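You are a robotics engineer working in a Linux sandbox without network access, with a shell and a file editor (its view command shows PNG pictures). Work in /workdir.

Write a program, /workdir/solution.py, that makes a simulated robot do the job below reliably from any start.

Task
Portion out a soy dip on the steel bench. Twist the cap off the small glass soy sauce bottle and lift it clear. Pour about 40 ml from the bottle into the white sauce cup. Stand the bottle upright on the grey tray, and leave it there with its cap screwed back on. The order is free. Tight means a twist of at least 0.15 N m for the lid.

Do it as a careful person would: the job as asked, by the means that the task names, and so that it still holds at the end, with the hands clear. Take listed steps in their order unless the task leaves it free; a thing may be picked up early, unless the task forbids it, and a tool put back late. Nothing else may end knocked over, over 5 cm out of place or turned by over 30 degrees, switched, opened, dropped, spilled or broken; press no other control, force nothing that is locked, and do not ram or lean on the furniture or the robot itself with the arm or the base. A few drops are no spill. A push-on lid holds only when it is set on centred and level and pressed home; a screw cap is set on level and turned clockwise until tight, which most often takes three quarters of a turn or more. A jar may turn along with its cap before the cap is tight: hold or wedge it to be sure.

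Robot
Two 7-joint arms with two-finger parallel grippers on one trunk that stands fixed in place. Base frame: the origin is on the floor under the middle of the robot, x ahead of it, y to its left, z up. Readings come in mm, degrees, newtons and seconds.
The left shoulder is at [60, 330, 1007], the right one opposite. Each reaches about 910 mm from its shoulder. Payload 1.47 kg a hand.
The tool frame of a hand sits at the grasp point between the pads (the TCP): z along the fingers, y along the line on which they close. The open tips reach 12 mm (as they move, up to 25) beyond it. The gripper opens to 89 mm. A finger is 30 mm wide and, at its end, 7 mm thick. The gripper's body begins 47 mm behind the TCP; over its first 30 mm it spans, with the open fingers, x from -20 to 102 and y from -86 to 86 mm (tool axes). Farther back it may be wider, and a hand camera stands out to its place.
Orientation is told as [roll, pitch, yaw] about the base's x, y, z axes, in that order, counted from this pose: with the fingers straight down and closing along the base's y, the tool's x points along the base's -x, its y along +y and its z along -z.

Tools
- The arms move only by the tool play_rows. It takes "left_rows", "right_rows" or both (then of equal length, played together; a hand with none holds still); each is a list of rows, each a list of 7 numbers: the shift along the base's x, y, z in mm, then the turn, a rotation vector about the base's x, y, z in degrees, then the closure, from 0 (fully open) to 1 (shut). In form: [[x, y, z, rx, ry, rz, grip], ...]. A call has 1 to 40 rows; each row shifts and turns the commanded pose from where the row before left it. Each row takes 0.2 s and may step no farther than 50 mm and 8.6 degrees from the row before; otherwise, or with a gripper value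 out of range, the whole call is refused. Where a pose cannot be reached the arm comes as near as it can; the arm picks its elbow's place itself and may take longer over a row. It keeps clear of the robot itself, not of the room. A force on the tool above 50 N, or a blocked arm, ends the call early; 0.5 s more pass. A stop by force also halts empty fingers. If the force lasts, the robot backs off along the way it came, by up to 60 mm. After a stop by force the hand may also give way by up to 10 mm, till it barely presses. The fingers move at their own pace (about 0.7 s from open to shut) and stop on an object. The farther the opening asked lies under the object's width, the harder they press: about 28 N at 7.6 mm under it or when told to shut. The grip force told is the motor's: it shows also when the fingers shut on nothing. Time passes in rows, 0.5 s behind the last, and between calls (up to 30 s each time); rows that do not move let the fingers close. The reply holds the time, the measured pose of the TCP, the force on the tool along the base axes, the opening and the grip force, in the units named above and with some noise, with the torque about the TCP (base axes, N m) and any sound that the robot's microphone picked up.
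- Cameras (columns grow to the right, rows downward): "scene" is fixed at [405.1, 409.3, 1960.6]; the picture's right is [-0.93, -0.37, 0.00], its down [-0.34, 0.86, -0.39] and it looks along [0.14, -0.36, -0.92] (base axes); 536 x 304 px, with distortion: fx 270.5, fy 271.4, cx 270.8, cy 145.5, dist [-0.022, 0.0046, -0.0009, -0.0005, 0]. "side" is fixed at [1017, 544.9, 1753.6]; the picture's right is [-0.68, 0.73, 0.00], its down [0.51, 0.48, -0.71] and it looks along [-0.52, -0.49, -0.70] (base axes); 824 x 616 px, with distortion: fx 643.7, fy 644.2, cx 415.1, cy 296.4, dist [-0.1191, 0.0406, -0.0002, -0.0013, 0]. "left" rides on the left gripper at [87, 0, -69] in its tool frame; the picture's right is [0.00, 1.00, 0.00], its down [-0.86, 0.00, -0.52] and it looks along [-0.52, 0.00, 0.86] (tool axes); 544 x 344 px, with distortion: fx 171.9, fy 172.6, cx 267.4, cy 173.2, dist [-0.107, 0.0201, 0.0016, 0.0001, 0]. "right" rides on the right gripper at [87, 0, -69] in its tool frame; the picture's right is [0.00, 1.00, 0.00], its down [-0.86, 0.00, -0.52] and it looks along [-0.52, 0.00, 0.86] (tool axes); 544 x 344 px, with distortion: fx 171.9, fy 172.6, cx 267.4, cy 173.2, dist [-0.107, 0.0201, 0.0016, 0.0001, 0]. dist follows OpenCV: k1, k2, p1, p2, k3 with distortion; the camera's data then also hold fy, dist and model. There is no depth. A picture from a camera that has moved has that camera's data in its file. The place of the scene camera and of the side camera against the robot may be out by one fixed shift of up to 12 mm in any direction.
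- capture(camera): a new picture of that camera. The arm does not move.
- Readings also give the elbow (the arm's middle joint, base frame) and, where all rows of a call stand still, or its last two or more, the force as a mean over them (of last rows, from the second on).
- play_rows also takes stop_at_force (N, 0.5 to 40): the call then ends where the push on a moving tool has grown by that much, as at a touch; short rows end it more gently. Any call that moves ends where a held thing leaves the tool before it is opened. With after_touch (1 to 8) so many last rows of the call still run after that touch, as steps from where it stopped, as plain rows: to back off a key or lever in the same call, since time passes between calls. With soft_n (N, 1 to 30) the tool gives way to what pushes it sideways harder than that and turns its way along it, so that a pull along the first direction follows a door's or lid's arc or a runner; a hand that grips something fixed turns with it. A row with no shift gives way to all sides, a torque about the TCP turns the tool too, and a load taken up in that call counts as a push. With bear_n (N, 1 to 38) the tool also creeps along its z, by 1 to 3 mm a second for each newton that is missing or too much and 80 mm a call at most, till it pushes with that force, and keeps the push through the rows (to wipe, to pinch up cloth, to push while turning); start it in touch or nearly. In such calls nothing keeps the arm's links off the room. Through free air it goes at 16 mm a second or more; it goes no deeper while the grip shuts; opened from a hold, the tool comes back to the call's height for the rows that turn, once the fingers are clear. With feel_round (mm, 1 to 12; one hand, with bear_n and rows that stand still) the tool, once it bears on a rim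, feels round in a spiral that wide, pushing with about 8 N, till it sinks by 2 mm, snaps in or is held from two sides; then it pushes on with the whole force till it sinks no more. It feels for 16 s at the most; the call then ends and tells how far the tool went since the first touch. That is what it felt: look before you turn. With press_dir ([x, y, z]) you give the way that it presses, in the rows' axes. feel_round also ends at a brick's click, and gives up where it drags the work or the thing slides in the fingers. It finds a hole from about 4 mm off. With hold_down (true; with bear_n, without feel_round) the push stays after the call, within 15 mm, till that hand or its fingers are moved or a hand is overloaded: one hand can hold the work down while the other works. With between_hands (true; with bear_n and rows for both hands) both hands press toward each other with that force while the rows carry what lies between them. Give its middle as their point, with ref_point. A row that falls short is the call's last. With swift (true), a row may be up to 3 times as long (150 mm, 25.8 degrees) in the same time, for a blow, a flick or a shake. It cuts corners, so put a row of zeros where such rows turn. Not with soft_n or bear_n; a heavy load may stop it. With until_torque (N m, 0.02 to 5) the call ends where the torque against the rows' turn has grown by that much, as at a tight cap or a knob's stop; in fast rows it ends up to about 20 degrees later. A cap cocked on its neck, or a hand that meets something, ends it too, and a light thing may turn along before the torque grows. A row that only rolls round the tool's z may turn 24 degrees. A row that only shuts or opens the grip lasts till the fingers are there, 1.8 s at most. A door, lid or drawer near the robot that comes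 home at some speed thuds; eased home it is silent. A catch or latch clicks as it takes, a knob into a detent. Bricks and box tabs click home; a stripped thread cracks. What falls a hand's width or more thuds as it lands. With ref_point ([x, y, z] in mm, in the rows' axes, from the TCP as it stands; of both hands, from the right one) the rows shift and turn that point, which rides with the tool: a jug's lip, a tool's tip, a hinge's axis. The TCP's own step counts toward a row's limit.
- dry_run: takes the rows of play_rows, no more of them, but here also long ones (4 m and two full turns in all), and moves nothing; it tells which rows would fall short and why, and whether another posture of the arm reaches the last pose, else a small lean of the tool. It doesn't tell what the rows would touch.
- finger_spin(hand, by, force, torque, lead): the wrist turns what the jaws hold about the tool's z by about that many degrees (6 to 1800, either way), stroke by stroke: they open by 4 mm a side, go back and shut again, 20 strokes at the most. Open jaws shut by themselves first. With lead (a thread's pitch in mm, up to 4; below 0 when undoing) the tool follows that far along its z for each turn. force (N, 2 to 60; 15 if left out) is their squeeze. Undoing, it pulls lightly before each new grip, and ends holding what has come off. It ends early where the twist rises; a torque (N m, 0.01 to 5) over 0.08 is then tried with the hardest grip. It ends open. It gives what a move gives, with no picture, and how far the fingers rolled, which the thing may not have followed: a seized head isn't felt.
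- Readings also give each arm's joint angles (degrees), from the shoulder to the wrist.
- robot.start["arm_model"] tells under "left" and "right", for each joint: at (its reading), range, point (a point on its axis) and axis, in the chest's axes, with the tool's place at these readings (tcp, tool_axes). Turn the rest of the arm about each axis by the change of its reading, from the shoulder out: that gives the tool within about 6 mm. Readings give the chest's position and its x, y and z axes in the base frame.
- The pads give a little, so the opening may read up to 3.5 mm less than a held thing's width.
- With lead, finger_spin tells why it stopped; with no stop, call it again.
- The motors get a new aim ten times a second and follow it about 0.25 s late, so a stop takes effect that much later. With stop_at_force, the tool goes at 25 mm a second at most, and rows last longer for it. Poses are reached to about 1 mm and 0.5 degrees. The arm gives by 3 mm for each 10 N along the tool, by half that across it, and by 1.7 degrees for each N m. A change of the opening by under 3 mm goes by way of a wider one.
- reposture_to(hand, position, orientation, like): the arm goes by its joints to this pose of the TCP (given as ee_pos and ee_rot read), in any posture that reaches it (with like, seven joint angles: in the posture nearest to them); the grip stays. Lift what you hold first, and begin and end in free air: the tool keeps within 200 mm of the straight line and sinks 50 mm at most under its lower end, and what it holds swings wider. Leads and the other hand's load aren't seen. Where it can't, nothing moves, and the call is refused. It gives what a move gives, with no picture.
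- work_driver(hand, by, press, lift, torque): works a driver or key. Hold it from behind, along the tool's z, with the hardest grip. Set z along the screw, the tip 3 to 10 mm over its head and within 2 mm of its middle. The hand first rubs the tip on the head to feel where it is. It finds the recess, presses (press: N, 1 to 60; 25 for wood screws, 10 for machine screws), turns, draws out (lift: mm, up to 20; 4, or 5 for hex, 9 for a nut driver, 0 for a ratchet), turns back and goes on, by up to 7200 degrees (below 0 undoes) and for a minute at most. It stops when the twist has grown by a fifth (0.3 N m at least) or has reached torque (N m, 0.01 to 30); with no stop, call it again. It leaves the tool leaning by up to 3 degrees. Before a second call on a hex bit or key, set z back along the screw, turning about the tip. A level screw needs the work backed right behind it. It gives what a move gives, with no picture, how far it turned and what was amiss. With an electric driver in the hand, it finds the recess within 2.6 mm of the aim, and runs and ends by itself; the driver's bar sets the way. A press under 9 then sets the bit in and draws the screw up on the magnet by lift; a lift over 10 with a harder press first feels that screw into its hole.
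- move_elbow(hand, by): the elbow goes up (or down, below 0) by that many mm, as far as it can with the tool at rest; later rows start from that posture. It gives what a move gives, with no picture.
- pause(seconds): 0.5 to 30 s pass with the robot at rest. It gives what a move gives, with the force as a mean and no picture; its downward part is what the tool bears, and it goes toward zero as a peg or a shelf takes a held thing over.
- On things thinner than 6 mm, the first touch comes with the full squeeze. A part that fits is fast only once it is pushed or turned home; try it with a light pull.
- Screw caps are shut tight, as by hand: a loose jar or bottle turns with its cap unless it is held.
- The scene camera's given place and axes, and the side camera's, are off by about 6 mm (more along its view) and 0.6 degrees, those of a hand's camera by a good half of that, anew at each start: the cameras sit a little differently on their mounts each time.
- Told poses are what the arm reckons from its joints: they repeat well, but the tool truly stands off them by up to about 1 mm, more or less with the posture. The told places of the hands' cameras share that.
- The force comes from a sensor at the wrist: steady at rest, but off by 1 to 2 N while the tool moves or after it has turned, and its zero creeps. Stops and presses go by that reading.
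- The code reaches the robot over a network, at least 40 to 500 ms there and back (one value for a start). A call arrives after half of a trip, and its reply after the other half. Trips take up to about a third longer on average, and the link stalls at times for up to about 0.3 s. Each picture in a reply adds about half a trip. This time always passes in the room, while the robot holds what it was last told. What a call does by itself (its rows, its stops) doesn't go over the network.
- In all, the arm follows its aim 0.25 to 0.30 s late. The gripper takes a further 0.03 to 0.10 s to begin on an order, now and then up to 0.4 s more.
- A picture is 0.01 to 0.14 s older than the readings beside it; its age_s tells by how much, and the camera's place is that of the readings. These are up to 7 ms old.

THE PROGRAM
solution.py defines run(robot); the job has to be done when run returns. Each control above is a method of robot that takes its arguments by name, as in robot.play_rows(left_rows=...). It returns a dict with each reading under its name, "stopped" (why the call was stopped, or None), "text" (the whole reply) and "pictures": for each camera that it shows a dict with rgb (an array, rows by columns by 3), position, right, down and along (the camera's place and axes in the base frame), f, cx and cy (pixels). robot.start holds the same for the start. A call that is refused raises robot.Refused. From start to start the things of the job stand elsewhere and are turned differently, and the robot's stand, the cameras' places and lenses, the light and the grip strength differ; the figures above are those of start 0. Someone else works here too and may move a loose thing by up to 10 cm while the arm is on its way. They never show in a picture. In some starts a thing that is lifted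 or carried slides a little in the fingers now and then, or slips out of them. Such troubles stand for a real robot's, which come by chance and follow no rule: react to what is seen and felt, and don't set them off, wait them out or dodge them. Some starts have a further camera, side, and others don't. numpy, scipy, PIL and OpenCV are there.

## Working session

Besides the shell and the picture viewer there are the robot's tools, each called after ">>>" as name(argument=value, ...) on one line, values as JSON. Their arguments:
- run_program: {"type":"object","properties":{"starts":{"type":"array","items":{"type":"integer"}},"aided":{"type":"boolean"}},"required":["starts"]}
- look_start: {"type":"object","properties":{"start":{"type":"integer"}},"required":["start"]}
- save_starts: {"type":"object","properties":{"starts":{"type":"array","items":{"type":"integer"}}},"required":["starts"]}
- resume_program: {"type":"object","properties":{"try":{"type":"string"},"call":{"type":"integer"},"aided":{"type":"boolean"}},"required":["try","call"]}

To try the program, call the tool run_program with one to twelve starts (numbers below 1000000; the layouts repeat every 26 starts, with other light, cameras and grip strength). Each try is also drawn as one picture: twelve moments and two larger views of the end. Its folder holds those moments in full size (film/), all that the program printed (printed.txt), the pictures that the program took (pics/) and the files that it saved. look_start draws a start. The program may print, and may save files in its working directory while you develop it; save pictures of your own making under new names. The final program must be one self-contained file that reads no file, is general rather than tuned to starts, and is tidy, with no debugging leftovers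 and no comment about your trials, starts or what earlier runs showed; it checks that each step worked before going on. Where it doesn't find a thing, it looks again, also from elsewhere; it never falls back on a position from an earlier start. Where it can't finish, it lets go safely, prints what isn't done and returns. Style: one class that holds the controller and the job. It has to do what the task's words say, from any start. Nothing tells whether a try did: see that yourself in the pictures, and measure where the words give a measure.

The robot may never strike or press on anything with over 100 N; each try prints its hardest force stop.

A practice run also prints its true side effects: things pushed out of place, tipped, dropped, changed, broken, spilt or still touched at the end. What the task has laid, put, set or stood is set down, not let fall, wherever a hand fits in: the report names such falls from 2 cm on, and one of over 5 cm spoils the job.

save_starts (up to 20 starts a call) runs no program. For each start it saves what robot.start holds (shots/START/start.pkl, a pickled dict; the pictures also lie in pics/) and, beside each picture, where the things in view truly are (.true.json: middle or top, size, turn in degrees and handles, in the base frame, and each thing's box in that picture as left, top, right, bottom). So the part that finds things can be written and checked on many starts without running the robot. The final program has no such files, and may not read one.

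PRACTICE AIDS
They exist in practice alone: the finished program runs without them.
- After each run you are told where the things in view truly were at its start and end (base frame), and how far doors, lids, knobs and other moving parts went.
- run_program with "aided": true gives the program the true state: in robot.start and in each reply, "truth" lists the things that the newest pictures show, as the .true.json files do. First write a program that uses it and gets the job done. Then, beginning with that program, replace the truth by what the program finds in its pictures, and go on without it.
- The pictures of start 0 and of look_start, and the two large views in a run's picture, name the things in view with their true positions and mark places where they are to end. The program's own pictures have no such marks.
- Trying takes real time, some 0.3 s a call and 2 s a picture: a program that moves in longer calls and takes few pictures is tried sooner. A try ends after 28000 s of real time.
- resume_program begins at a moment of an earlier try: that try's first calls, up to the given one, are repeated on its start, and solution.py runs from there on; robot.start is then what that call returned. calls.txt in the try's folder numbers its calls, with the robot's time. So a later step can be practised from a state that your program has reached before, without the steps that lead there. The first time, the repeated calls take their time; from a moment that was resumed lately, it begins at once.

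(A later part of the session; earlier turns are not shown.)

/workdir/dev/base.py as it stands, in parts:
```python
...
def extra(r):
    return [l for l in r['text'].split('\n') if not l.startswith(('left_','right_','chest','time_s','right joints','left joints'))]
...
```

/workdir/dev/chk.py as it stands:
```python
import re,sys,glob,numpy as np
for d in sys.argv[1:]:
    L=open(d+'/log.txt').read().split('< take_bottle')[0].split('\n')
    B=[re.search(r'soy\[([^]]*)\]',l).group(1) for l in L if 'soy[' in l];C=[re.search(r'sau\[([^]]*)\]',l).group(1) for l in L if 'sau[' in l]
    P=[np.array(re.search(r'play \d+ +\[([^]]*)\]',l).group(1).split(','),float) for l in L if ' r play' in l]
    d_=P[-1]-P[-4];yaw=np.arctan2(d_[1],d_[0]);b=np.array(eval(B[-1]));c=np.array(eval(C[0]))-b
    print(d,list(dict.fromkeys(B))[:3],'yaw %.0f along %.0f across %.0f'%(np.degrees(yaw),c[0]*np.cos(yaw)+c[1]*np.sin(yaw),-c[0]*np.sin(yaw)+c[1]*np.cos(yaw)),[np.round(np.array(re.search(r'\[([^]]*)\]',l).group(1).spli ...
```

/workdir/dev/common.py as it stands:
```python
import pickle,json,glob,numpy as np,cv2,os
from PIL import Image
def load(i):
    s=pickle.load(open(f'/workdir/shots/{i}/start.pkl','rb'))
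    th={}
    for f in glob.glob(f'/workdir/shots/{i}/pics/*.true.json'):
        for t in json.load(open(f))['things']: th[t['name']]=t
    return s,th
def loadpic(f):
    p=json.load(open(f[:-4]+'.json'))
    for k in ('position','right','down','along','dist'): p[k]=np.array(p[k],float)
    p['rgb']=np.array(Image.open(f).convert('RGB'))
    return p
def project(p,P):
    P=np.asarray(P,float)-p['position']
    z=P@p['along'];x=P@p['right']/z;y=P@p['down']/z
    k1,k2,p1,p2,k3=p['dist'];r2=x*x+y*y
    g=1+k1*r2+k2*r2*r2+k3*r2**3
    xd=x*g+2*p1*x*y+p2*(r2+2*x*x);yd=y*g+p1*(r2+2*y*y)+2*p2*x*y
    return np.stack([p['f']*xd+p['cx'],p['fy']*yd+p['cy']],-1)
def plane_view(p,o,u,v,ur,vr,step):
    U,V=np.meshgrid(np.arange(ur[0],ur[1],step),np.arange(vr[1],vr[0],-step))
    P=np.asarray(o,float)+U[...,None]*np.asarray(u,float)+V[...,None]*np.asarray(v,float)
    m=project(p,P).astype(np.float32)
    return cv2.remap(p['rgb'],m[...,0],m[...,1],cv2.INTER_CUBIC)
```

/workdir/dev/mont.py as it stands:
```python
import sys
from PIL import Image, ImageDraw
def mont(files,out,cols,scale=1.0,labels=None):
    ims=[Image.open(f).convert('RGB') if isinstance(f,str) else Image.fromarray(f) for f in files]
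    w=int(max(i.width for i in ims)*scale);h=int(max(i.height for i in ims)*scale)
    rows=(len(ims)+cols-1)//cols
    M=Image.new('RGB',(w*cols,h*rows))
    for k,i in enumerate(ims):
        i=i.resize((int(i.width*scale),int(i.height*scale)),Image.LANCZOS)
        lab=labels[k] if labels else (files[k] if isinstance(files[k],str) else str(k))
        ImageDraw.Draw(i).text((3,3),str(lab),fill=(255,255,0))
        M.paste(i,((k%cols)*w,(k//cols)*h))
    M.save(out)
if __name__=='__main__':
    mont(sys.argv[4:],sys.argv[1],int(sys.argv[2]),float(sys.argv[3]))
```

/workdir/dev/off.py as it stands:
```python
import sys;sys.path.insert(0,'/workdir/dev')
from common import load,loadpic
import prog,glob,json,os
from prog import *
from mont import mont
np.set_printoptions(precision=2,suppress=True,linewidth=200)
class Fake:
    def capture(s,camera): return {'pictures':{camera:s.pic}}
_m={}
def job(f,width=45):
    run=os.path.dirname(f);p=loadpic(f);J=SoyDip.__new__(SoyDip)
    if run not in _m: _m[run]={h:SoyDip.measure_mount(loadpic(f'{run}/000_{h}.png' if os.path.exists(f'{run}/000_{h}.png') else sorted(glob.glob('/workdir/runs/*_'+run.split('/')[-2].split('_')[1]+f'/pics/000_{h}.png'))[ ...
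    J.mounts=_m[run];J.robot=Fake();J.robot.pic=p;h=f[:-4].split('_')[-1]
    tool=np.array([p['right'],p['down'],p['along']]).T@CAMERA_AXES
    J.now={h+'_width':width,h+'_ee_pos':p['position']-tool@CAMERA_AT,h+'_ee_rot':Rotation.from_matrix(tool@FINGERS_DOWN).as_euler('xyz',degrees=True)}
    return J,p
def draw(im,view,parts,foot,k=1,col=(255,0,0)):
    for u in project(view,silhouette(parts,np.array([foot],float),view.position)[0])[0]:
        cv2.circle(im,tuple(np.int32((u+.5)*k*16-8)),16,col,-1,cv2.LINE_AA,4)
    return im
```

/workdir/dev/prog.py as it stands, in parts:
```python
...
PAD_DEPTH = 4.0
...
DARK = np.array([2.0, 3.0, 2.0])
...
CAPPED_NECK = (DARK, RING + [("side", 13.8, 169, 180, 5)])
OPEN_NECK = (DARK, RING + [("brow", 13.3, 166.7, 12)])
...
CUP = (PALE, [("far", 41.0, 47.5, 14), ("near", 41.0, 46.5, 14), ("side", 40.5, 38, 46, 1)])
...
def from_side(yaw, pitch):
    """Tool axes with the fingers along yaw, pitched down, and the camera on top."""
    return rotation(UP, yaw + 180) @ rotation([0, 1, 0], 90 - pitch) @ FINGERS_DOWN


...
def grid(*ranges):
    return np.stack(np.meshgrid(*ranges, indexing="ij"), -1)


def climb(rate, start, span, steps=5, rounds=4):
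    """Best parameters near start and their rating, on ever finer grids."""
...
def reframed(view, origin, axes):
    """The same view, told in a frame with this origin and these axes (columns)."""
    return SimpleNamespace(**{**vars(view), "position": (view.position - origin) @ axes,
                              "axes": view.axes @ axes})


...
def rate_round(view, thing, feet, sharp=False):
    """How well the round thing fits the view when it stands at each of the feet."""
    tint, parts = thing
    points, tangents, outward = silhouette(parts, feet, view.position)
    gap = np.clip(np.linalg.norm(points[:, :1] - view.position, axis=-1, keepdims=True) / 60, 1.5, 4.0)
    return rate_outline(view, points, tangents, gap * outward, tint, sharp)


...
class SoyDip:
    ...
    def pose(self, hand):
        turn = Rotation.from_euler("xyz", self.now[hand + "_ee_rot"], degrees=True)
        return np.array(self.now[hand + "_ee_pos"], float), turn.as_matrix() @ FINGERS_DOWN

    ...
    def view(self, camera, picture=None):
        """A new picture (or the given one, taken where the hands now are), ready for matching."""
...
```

View /workdir/v/m3.png

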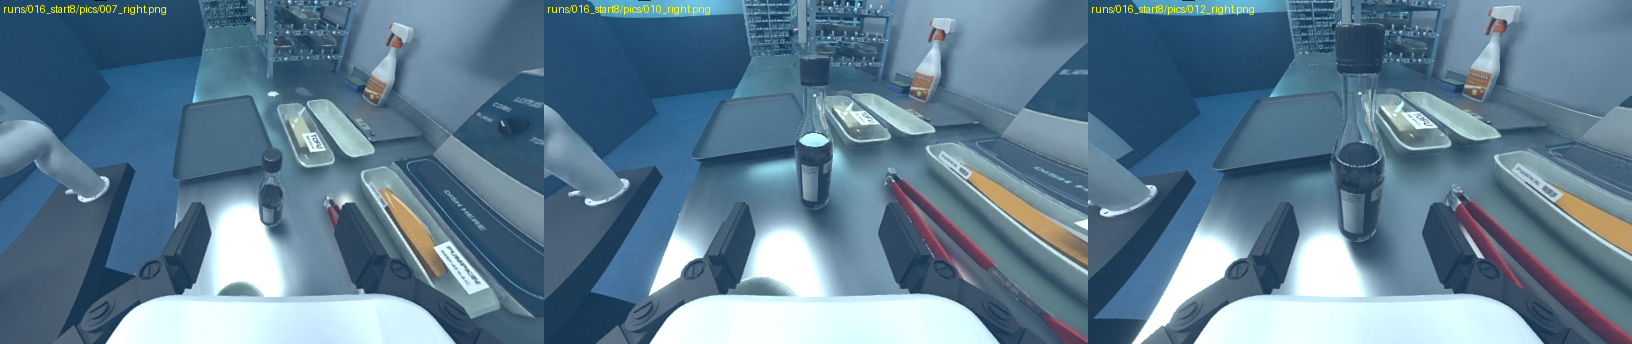

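```bash
cd /workdir && cat > dev/ringset.py <<'E'
from off import *
import re,pickle
def captures(d):
    """(picture file, camera, following '<' line, last state line) for each capture of a run"""
    fs=[f for f in sorted(glob.glob(d+'/pics/*.png')) if '/000_' not in f];L=open(d+'/log.txt').read().split('\n');k=0;last=None;out=[]
    for i,l in enumerate(L):
        if re.match(r'#\d+ cap',l):
            nx=next((x for x in L[i+1:] if not x.startswith('      ')),'');out.append((fs[k],l.split()[-1],nx,last));k+=1
        elif l.startswith('#'): last=l
    return out
def thing(l,n):
    m=re.search(n+r'\[([^]]*)\]y(-?\d+)t(\d+)',l);return np.array(eval(m.group(1)),float),int(m.group(3))
if __name__=='__main__':
    S=[]
    for d in sys.argv[1:]:
        for f,cam,nx,l in captures(d):
            if '< see_ring' not in nx: continue
            c,t=thing(l,'soy');lid,_=thing(l,'lid');w=float(re.search(r' w [\d.]+ ([\d.]+)',l).group(1))
            J,p=job(f,w);P,X=J.pose('right');pitch=np.degrees(np.arcsin(-X[2,2])) if t<20 else 5.
            frame=X@from_side(0,pitch).T;pad=P+PAD_DEPTH*X[:,2];rel=(c-pad)@frame
            S.append(dict(f=f,w=w,pitch=pitch,open=np.linalg.norm(lid-c)>100,ahead=rel[0],h=91.3-rel[2],t=t))
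        print(d[-8:],' '.join('%.0f/%.0f/%d'%(s['ahead'],s['h'],s['t']) for s in S if s['f'].startswith(d+'/')))
    pickle.dump(S,open('/workdir/dev/ring.pkl','wb'))
E
cd dev; python3 ringset.py /workdir/runs/009_* /workdir/runs/010_* /workdir/runs/016_*
```

```text
9_start0 -4/84/0 -3/83/0 -5/82/1 -5/84/0 -3/77/0 -2/77/0 -2/78/0 -3/78/35 -2/79/67 -3/78/75 -3/78/78 -2/78/78 -2/79/81 -3/79/86 -3/79/87 -3/78/35 -2/77/1 -3/78/0 -4/79/0 -3/77/0
0_start1 -1/84/0 -1/83/1 -1/84/0 -1/84/0 -4/78/0 -4/78/0 -5/79/35 -4/79/35 -4/80/0 -4/78/0 -5/78/0
0_start2 -1/84/0 -1/83/0 -1/83/0 -0/84/0 -1/78/0 -1/77/0 -2/77/35 -1/78/35 -1/78/0 -1/77/0 -1/78/0
0_start3 2/83/0 2/83/0 1/83/0 2/84/0 2/79/0 2/78/0 2/79/35 3/80/35 2/78/0 2/79/0 2/79/0
0_start4 -1/83/0 -2/83/0 -1/83/0 -1/84/0 -1/79/0 -1/78/0 -2/78/35 -0/78/35 -2/78/0 -1/78/0 -0/78/0
_start10 -1/83/0 -2/84/0
_start11 -5/83/0 -5/83/0 -5/83/0 -5/84/0 -5/79/0 -5/78/0 -5/78/35 -5/79/35 -4/79/0 -4/79/0 -5/79/0
_start14 2/83/0 1/84/0 1/85/0 1/85/0 2/78/0 2/79/0 3/78/35 2/78/35 3/78/0 3/79/0 2/79/0
_start16 -1/83/0 -2/82/0 -1/83/0 -1/83/0 -1/78/0 -1/78/0 -2/79/35 -2/79/35 -1/78/1 -1/78/1 -2/79/0
_start20 -3/83/0 -3/83/0 -3/83/0 -3/84/0 -3/78/0 -3/77/0 -5/79/34 -5/80/35 -3/79/3 -3/80/3 2/81/0
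_start23 -3/83/0 -3/84/0 -2/83/0 -2/84/0 -3/78/0 -3/79/0 -2/78/35 -3/78/35 -2/77/0 -3/78/0 -1/78/0
_start24 -1/83/0 -0/85/0 -0/83/0 -1/84/0 -0/79/0 -0/78/0 -1/80/35 -0/80/35 -1/79/0 -1/78/0 -0/79/0
6_start5 5/84/0 5/84/0 5/82/0 4/84/0 4/78/0 5/78/0 6/77/34 6/77/33 2/76/10 2/76/10 16/78/1
6_start6 -3/84/0 -3/83/0 -3/83/0 -3/84/0 -3/78/0 -3/79/0 -3/78/35 -2/78/35 -3/78/0 -3/78/0 -3/78/0
6_start7 
6_start8 3/83/0 2/84/0 3/83/0 2/84/0 3/79/0 2/78/0 2/78/35 2/78/35 2/78/0 2/78/0 2/78/0
6_start9 -0/83/0 -2/84/0 -2/84/0 -1/84/0 -1/78/0
```

```bash
cd /workdir && cat > dev/ring1.py <<'E'
from off import *
import pickle
S=[s for s in pickle.load(open('ring.pkl','rb')) if s['t']<40]
for s in S:
    J,p=job(s['f'],s['w']);P,X=J.pose('right');s['rgb']=p['rgb']
    s['v']=reframed(J.view('right'),P+PAD_DEPTH*X[:,2],X@from_side(0,s['pitch']).T)
def test(fn,verbose=False):
    E={}
    for s in S:
        a,h,r=fn(s);s['fit']=(a,h);E.setdefault(s['f'].split('/')[3][9:],[]).append((a-s['ahead'],h-s['h'],r))
    al=[];hl=[]
    for k,e in E.items():
        e=np.array(e)
        if verbose: print(k,' '.join('%.0f'%x for x in e[:,0]),'| h %.1f..%.1f r>%.2f'%(e[:,1].min(),e[:,1].max(),e[:,2].min()))
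        n=7 if k in('5','20') else 99
        al+=list(e[:n,0]);hl+=list(e[:n,1])
    al=np.array(al);print('ahead mean %.1f sd %.1f max %.1f n>4 %d | h mean %.1f sd %.1f'%(al.mean(),al.std(),np.abs(al-al.mean()).max(),(np.abs(al-al.mean())>4).sum(),np.mean(hl),np.std(hl)))
feet=grid(np.arange(-24, 25, 1.0), [0], np.arange(-110, -66, 0.4)).reshape(-1, 3)
def old(s):
    r=rate_round(s['v'],OPEN_NECK if s['open'] else CAPPED_NECK,feet,True);b=np.argmax(r-.004*abs(feet[:,0]));return feet[b,0],-feet[b,2],r[b]
if __name__=='__main__':
    test(old,True)
    out=[]
    for s in sorted(S,key=lambda s:-abs(s['fit'][0]-s['ahead']))[:14]:
        im=cv2.resize(np.ascontiguousarray(s['rgb']),None,fx=1.5,fy=1.5);draw(im,s['v'],(OPEN_NECK if s['open'] else CAPPED_NECK)[1],[s['fit'][0],0,-s['fit'][1]],1.5);out.append(im[:,300:520])
    cv2.imwrite('/workdir/v/m3.png',np.vstack([np.hstack(out[:7]),np.hstack(out[7:])])[...,::-1])
E
cd dev; python3 ring1.py
```

```text
0 2 2 4 1 5 2 4 6 5 2 3 3 9 | h -0.0..1.8 r>1.03
1 -2 -2 8 3 5 4 5 4 5 5 2 | h -1.0..4.2 r>0.80
2 1 3 1 0 3 2 3 2 2 3 2 | h 0.3..2.2 r>1.12
3 2 2 1 2 4 2 4 0 2 2 1 | h -0.8..1.7 r>1.14
4 2 3 2 4 4 4 2 1 5 4 3 | h 0.3..2.2 r>1.12
10 2 2 | h 1.2..1.6 r>1.26
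11 2 3 3 3 4 4 2 2 3 4 4 | h 0.3..2.3 r>1.24
14 0 2 1 -0 3 2 0 -0 0 0 2 | h -0.0..2.9 r>1.26
16 0 2 1 1 2 1 2 2 1 2 1 | h 0.5..2.4 r>1.19
20 1 2 1 2 3 3 -5 -5 -2 -2 1 | h -0.2..2.3 r>1.31
23 2 2 2 1 4 3 2 3 2 3 2 | h 0.3..1.9 r>1.06
24 2 1 1 1 3 3 1 0 4 4 3 | h -0.7..1.6 r>1.12
5 2 2 1 3 3 2 7 5 -6 -6 5 | h 0.4..4.2 r>1.00
6 2 1 1 0 2 2 2 2 4 1 3 | h -0.8..0.8 r>1.17
8 1 3 2 2 3 4 1 1 1 4 4 | h 0.1..1.4 r>1.14
9 -2 3 3 1 4 | h -0.1..1.7 r>0.91
ahead mean 2.3 sd 1.7 max 6.8 n>4 6 | h mean 0.9 sd 0.7
```

View /workdir/v/m3.png

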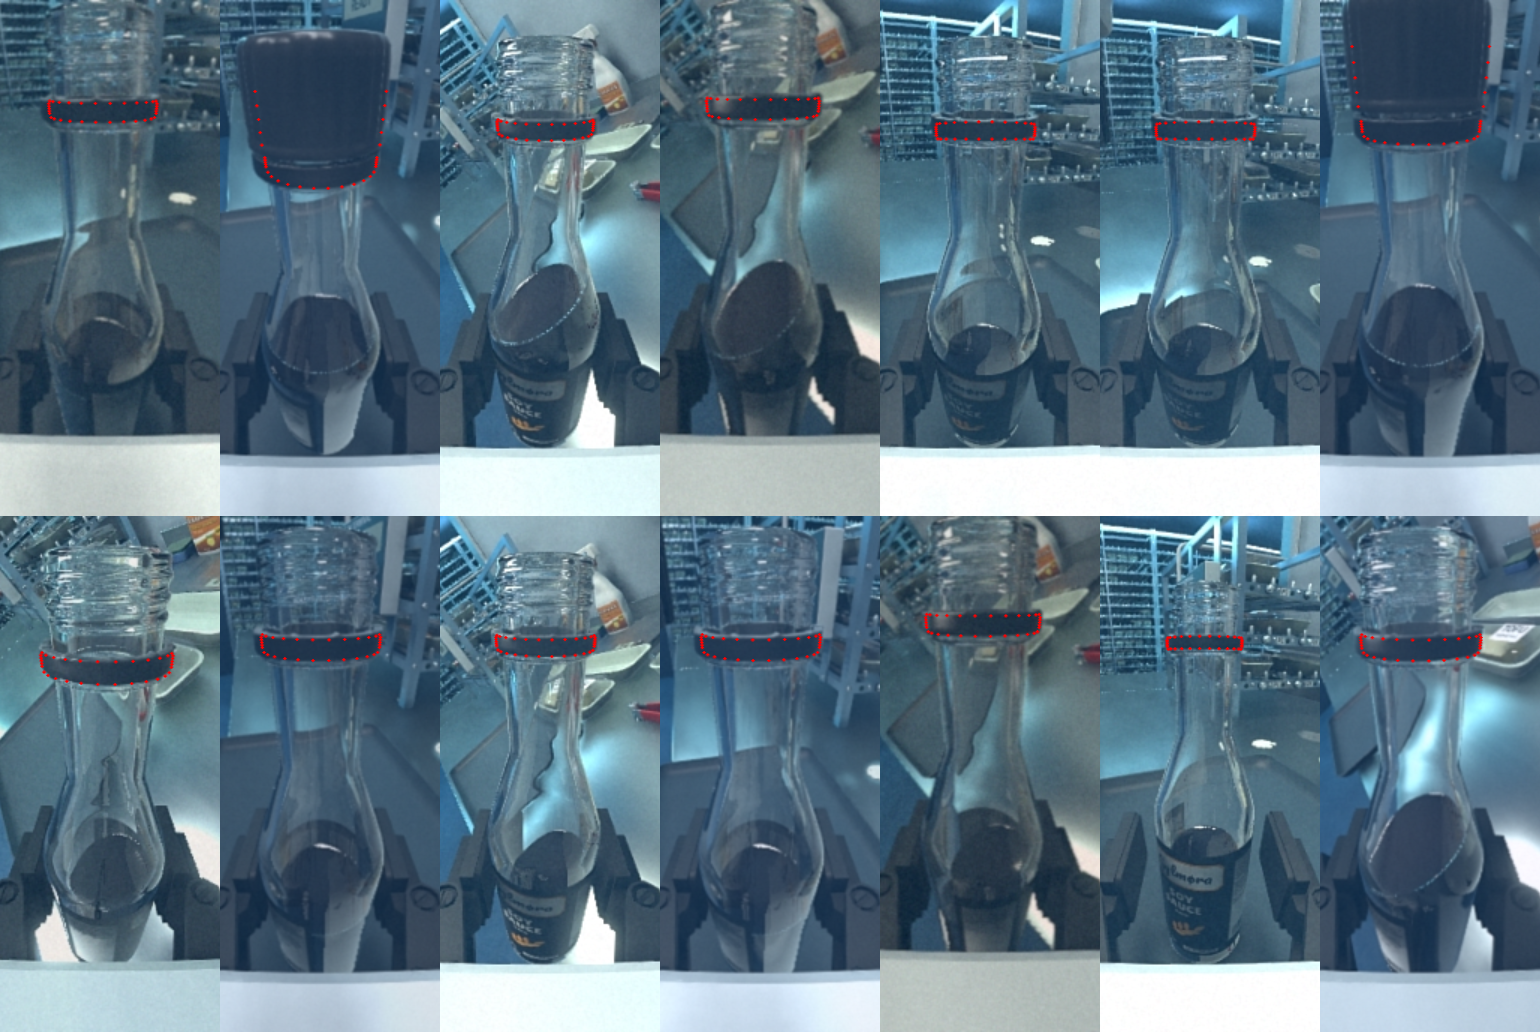

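```bash
cd /workdir
cat > dev/capstat.py <<'E'
import re,sys,numpy as np
def th(l,n):
    m=re.search(n+r'\[([^]]*)\]y(-?\d+)t(\d+)',l);return np.array(eval(m.group(1)),float),int(m.group(2)),int(m.group(3))
pos=lambda l:np.array(eval(re.search(r' (\[[-\d., ]*\]) q',l).group(1)))
tz=lambda l:float(re.search(r'Tz (\S+)',l).group(1))
wr=lambda a:(a+180)%360-180
for d in sys.argv[1:]:
    A=open(d+'/log.txt').read().split('\n');L=[l for l in A if (l.startswith('#') and ' cap ' not in l) or l.startswith('  <')]
    ix=lambda s,k=0:[i for i,l in enumerate(L) if s in l][k]
    o=d.split('/')[-1]
    try:
        i=ix('< take_cap');j=ix('< uncap');S=[l for l in L[i:j] if l[0]=='#']
        o+=' grip%s Tz%.2f bturn%d'%((pos(S[0])-th(S[0],'lid')[0]).round().astype(int).tolist(),tz(S[1]),wr(th(S[-1],'soy')[1]-th(S[0],'soy')[1]))
        k=ix("'stop_at_force': 3}");h=L[k-1]
        o+=' inhand%s t%d off%s'%((pos(h)-th(h,'lid')[0]).round().astype(int).tolist(),th(h,'lid')[2],(th(h,'lid')[0]-th(h,'soy')[0])[:2].astype(int).tolist())
        e=ix('< recap',-1);S=[l for l in L[k:e] if l[0]=='#']
        o+=' feel%d'%sum('feel_round' in l for l in S)+' Tz'+','.join('%.2f'%tz(l) for l in S[2:] if 'until' not in l)+' bturn%d'%wr(th(S[-1],'soy')[1]-th(S[0],'soy')[1])
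        o+=' turned%d dz%d'%((th(S[0],'lid')[1]-th(S[0],'soy')[1]-th(S[-1],'lid')[1]+th(S[-1],'soy')[1])%360,th(S[-1],'lid')[0][2]-th(S[-1],'soy')[0][2])
    except Exception as e: o+=' --'
    print(o.replace(', ',','))
E
python3 dev/capstat.py runs/010_* runs/016_*; grep -h -B3 "'stop_at_force': 3}" runs/01[06]_*/log.txt | grep climb | tr -s ' \n' ' '
```

```text
010_start1 grip[0,0,16] Tz-0.07 bturn0 inhand[0,0,17] t0 off[0,0] feel0 Tz0.26,0.37 bturn-1 turned272 dz86
010_start2 grip[-1,0,17] Tz-0.12 bturn0 inhand[-1,1,18] t0 off[0,2] feel1 Tz-0.01,0.24,0.27,0.72 bturn-2 turned271 dz86
010_start3 grip[0,0,17] Tz-0.11 bturn0 inhand[0,0,17] t0 off[1,1] feel1 Tz-0.02,0.27,0.49 bturn-3 turned272 dz86
010_start4 grip[-2,0,17] Tz-0.10 bturn0 inhand[-2,1,16] t0 off[0,-1] feel0 Tz0.24,0.25,0.63 bturn-2 turned271 dz86
016_start10 --
016_start11 grip[0,0,18] Tz-0.12 bturn0 inhand[1,1,17] t0 off[0,-1] feel0 Tz0.25,0.26,0.59 bturn-1 turned272 dz86
016_start14 grip[1,0,18] Tz-0.11 bturn0 inhand[1,0,17] t0 off[0,-1] feel0 Tz0.25,0.27,0.48 bturn-1 turned272 dz86
016_start16 grip[1,1,16] Tz-0.13 bturn0 inhand[0,-1,17] t0 off[0,0] feel0 Tz0.24,0.24,0.63 bturn-1 turned272 dz86
016_start20 grip[0,0,18] Tz-0.06 bturn0 inhand[0,0,17] t0 off[-1,-1] feel0 Tz0.25,0.27,0.63 bturn-1 turned272 dz86
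016_start23 grip[1,0,18] Tz-0.11 bturn0 inhand[2,-1,17] t0 off[-2,2] feel1 Tz0.00,0.25,0.28,0.62 bturn-3 turned272 dz86
016_start24 grip[0,0,17] Tz-0.11 bturn0 inhand[0,0,17] t0 off[-1,-1] feel0 Tz0.24,0.26,0.57 bturn-2 turned272 dz86
016_start5 grip[-2,-2,18] Tz-0.11 bturn0 inhand[-2,-1,17] t0 off[1,0] feel0 Tz0.23,0.27,0.61 bturn-1 turned272 dz86
016_start6 grip[0,0,17] Tz-0.09 bturn0 inhand[0,0,17] t0 off[0,0] feel0 Tz0.23,0.24,0.68 bturn-1 turned273 dz86
016_start7 --
016_start8 grip[1,0,17] Tz-0.13 bturn0 inhand[1,-1,18] t0 off[0,0] feel0 Tz0.24,0.27,0.59 bturn-2 turned271 dz86
016_start9 grip[0,0,16] Tz-0.13 bturn0 --
 climb [-0.3 -0.5] 0.94 climb [ 1. -0.4] 0.95 climb [0. 0.] 0.95 climb [1. 0.1] 0.91 climb [ 0.3 -0.6] 0.94 climb [-0.2 -0.1] 0.87 climb [-0.7 -0.4] 0.95 climb [5.3 0.4] 0.91 climb [0.2 0.4] 0.92 climb [0.4 0.3] 0.94 climb [-6.2 0. ] 0.84 climb [ 0.8 -0.6] 0.92 climb [0. 0.3] 0.94 
```

```bash
cd /workdir/dev && cat > ring2.py <<'E'
from ring1 import *
def mk(rr,rc,extra=(),pa=.004,ns=5):
    R=[("side", rr, 163.8, 166, ns), ("near", 13.3, 163, 12)]
    C=(DARK,R+[("side", rc, 169, 180, 5)]);O=(DARK,R+[("brow", 13.3, 166.7, 12)])
    def f(s):
        r=rate_round(s['v'],O if s['open'] else C,feet,True)
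        if extra: r=r+extra[1]*rate_round(s['v'],(np.zeros(3),[("side",extra[0],135,160,6)]),feet,True)
        b=np.argmax(r-pa*abs(feet[:,0]));return feet[b,0],-feet[b,2],r[b]
    return f
for a in ((13.0,13.5),(12.8,13.4),(12.8,13.4,(),.01),(12.8,13.4,(),.02),(12.8,13.4,(10.3,.4),.01),(12.8,13.4,(),.01,10)):
    print(a,end=' ');test(mk(*a))
E
python3 ring2.py; cat > cup1.py <<'E'
from off import *
from ringset import captures,thing
for d in ('009_start0',):
    for f,cam,nx,l in captures('/workdir/runs/'+d):
        c,t=thing(l,'soy')
        if cam=='right' and t>30:
            cup=thing(l,'sau')[0]-[0,0,24];J,p=job(f);v=J.view('right')
            pl,r=climb(lambda at:rate_round(v,CUP,at),cup,[20,20,0],21,3);print(t,pl-cup,'%.2f'%r,[round(climb(lambda at:rate_round(v,CUP,at),cup+o,[4,4,0],5,2)[1],2) for o in ([20,0,0],[-20,0,0],[0,20,0],[0,-20,0],[50,50,0])])
E
python3 cup1.py; grep -h -B2 "< sight" /workdir/runs/016_*/log.txt | awk 'NR%4==1{printf "%s ",$NF} END{print ""}'
```

```text
(13.0, 13.5) ahead mean 0.7 sd 1.4 max 6.2 n>4 5 | h mean 0.6 sd 0.7
(12.8, 13.4) ahead mean 0.3 sd 1.6 max 6.8 n>4 7 | h mean 0.4 sd 0.8
(12.8, 13.4, (), 0.01) ahead mean 0.3 sd 1.6 max 6.8 n>4 6 | h mean 0.4 sd 0.7
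(12.8, 13.4, (), 0.02) ahead mean 0.5 sd 1.6 max 5.1 n>4 4 | h mean 0.5 sd 0.7
(12.8, 13.4, (10.3, 0.4), 0.01) ahead mean 0.6 sd 1.7 max 5.2 n>4 7 | h mean 0.5 sd 0.7
(12.8, 13.4, (), 0.01, 10) ahead mean -0.3 sd 1.5 max 6.2 n>4 4 | h mean 0.3 sd 0.8
35 [1.1 0.6 0. ] 1.01 [0.23, 0.55, 0.13, 0.25, 0.18]
35 [1.1 0.6 0. ] 1.01 [0.2, 0.55, 0.12, 0.27, 0.16]
67 [0.61 0.5  0.  ] 0.83 [0.1, 0.16, 0.04, 0.15, 0.11]
75 [0.9 0.6 0. ] 0.58 [0.09, 0.3, 0.06, 0.09, 0.28]
78 [0.9 0.  0. ] 0.49 [0.1, 0.33, 0.09, 0.1, 0.25]
78 [0.5 0.6 0. ] 0.46 [0.07, 0.32, 0.08, 0.16, 0.28]
81 [0.29 0.6  0.  ] 0.45 [0.1, 0.38, 0.04, 0.2, 0.33]
86 [-22.2   6.2   0. ] 0.31 [0.07, 0.31, 0.03, 0.09, 0.09]
87 [-20.   2.   0.] 0.27 [0.07, 0.27, -0.02, 0.07, 0.12]
35 [0. 0. 0.] 0.94 [0.14, 0.32, 0.22, 0.28, 0.2]
1.08 0.85 1.00 0.93 0.93 1.02 1.05 0.76 1.06 0.89 0.87 0.96 0.64 0.98 0.87 0.91 0.95 0.66 1.14 1.00 1.09 1.07 0.76 0.86 0.87 1.05 1.00 0.71 0.78 0.58 0.86 1.04 0.55 0.89 0.87 0.91 1.07 0.71 1.17 0.97 1.13 0.99 0.76 1.03 0.87 1.02 1.04 0.79 0.92 1.09 0.66 0.73 0.76 0.92 
```

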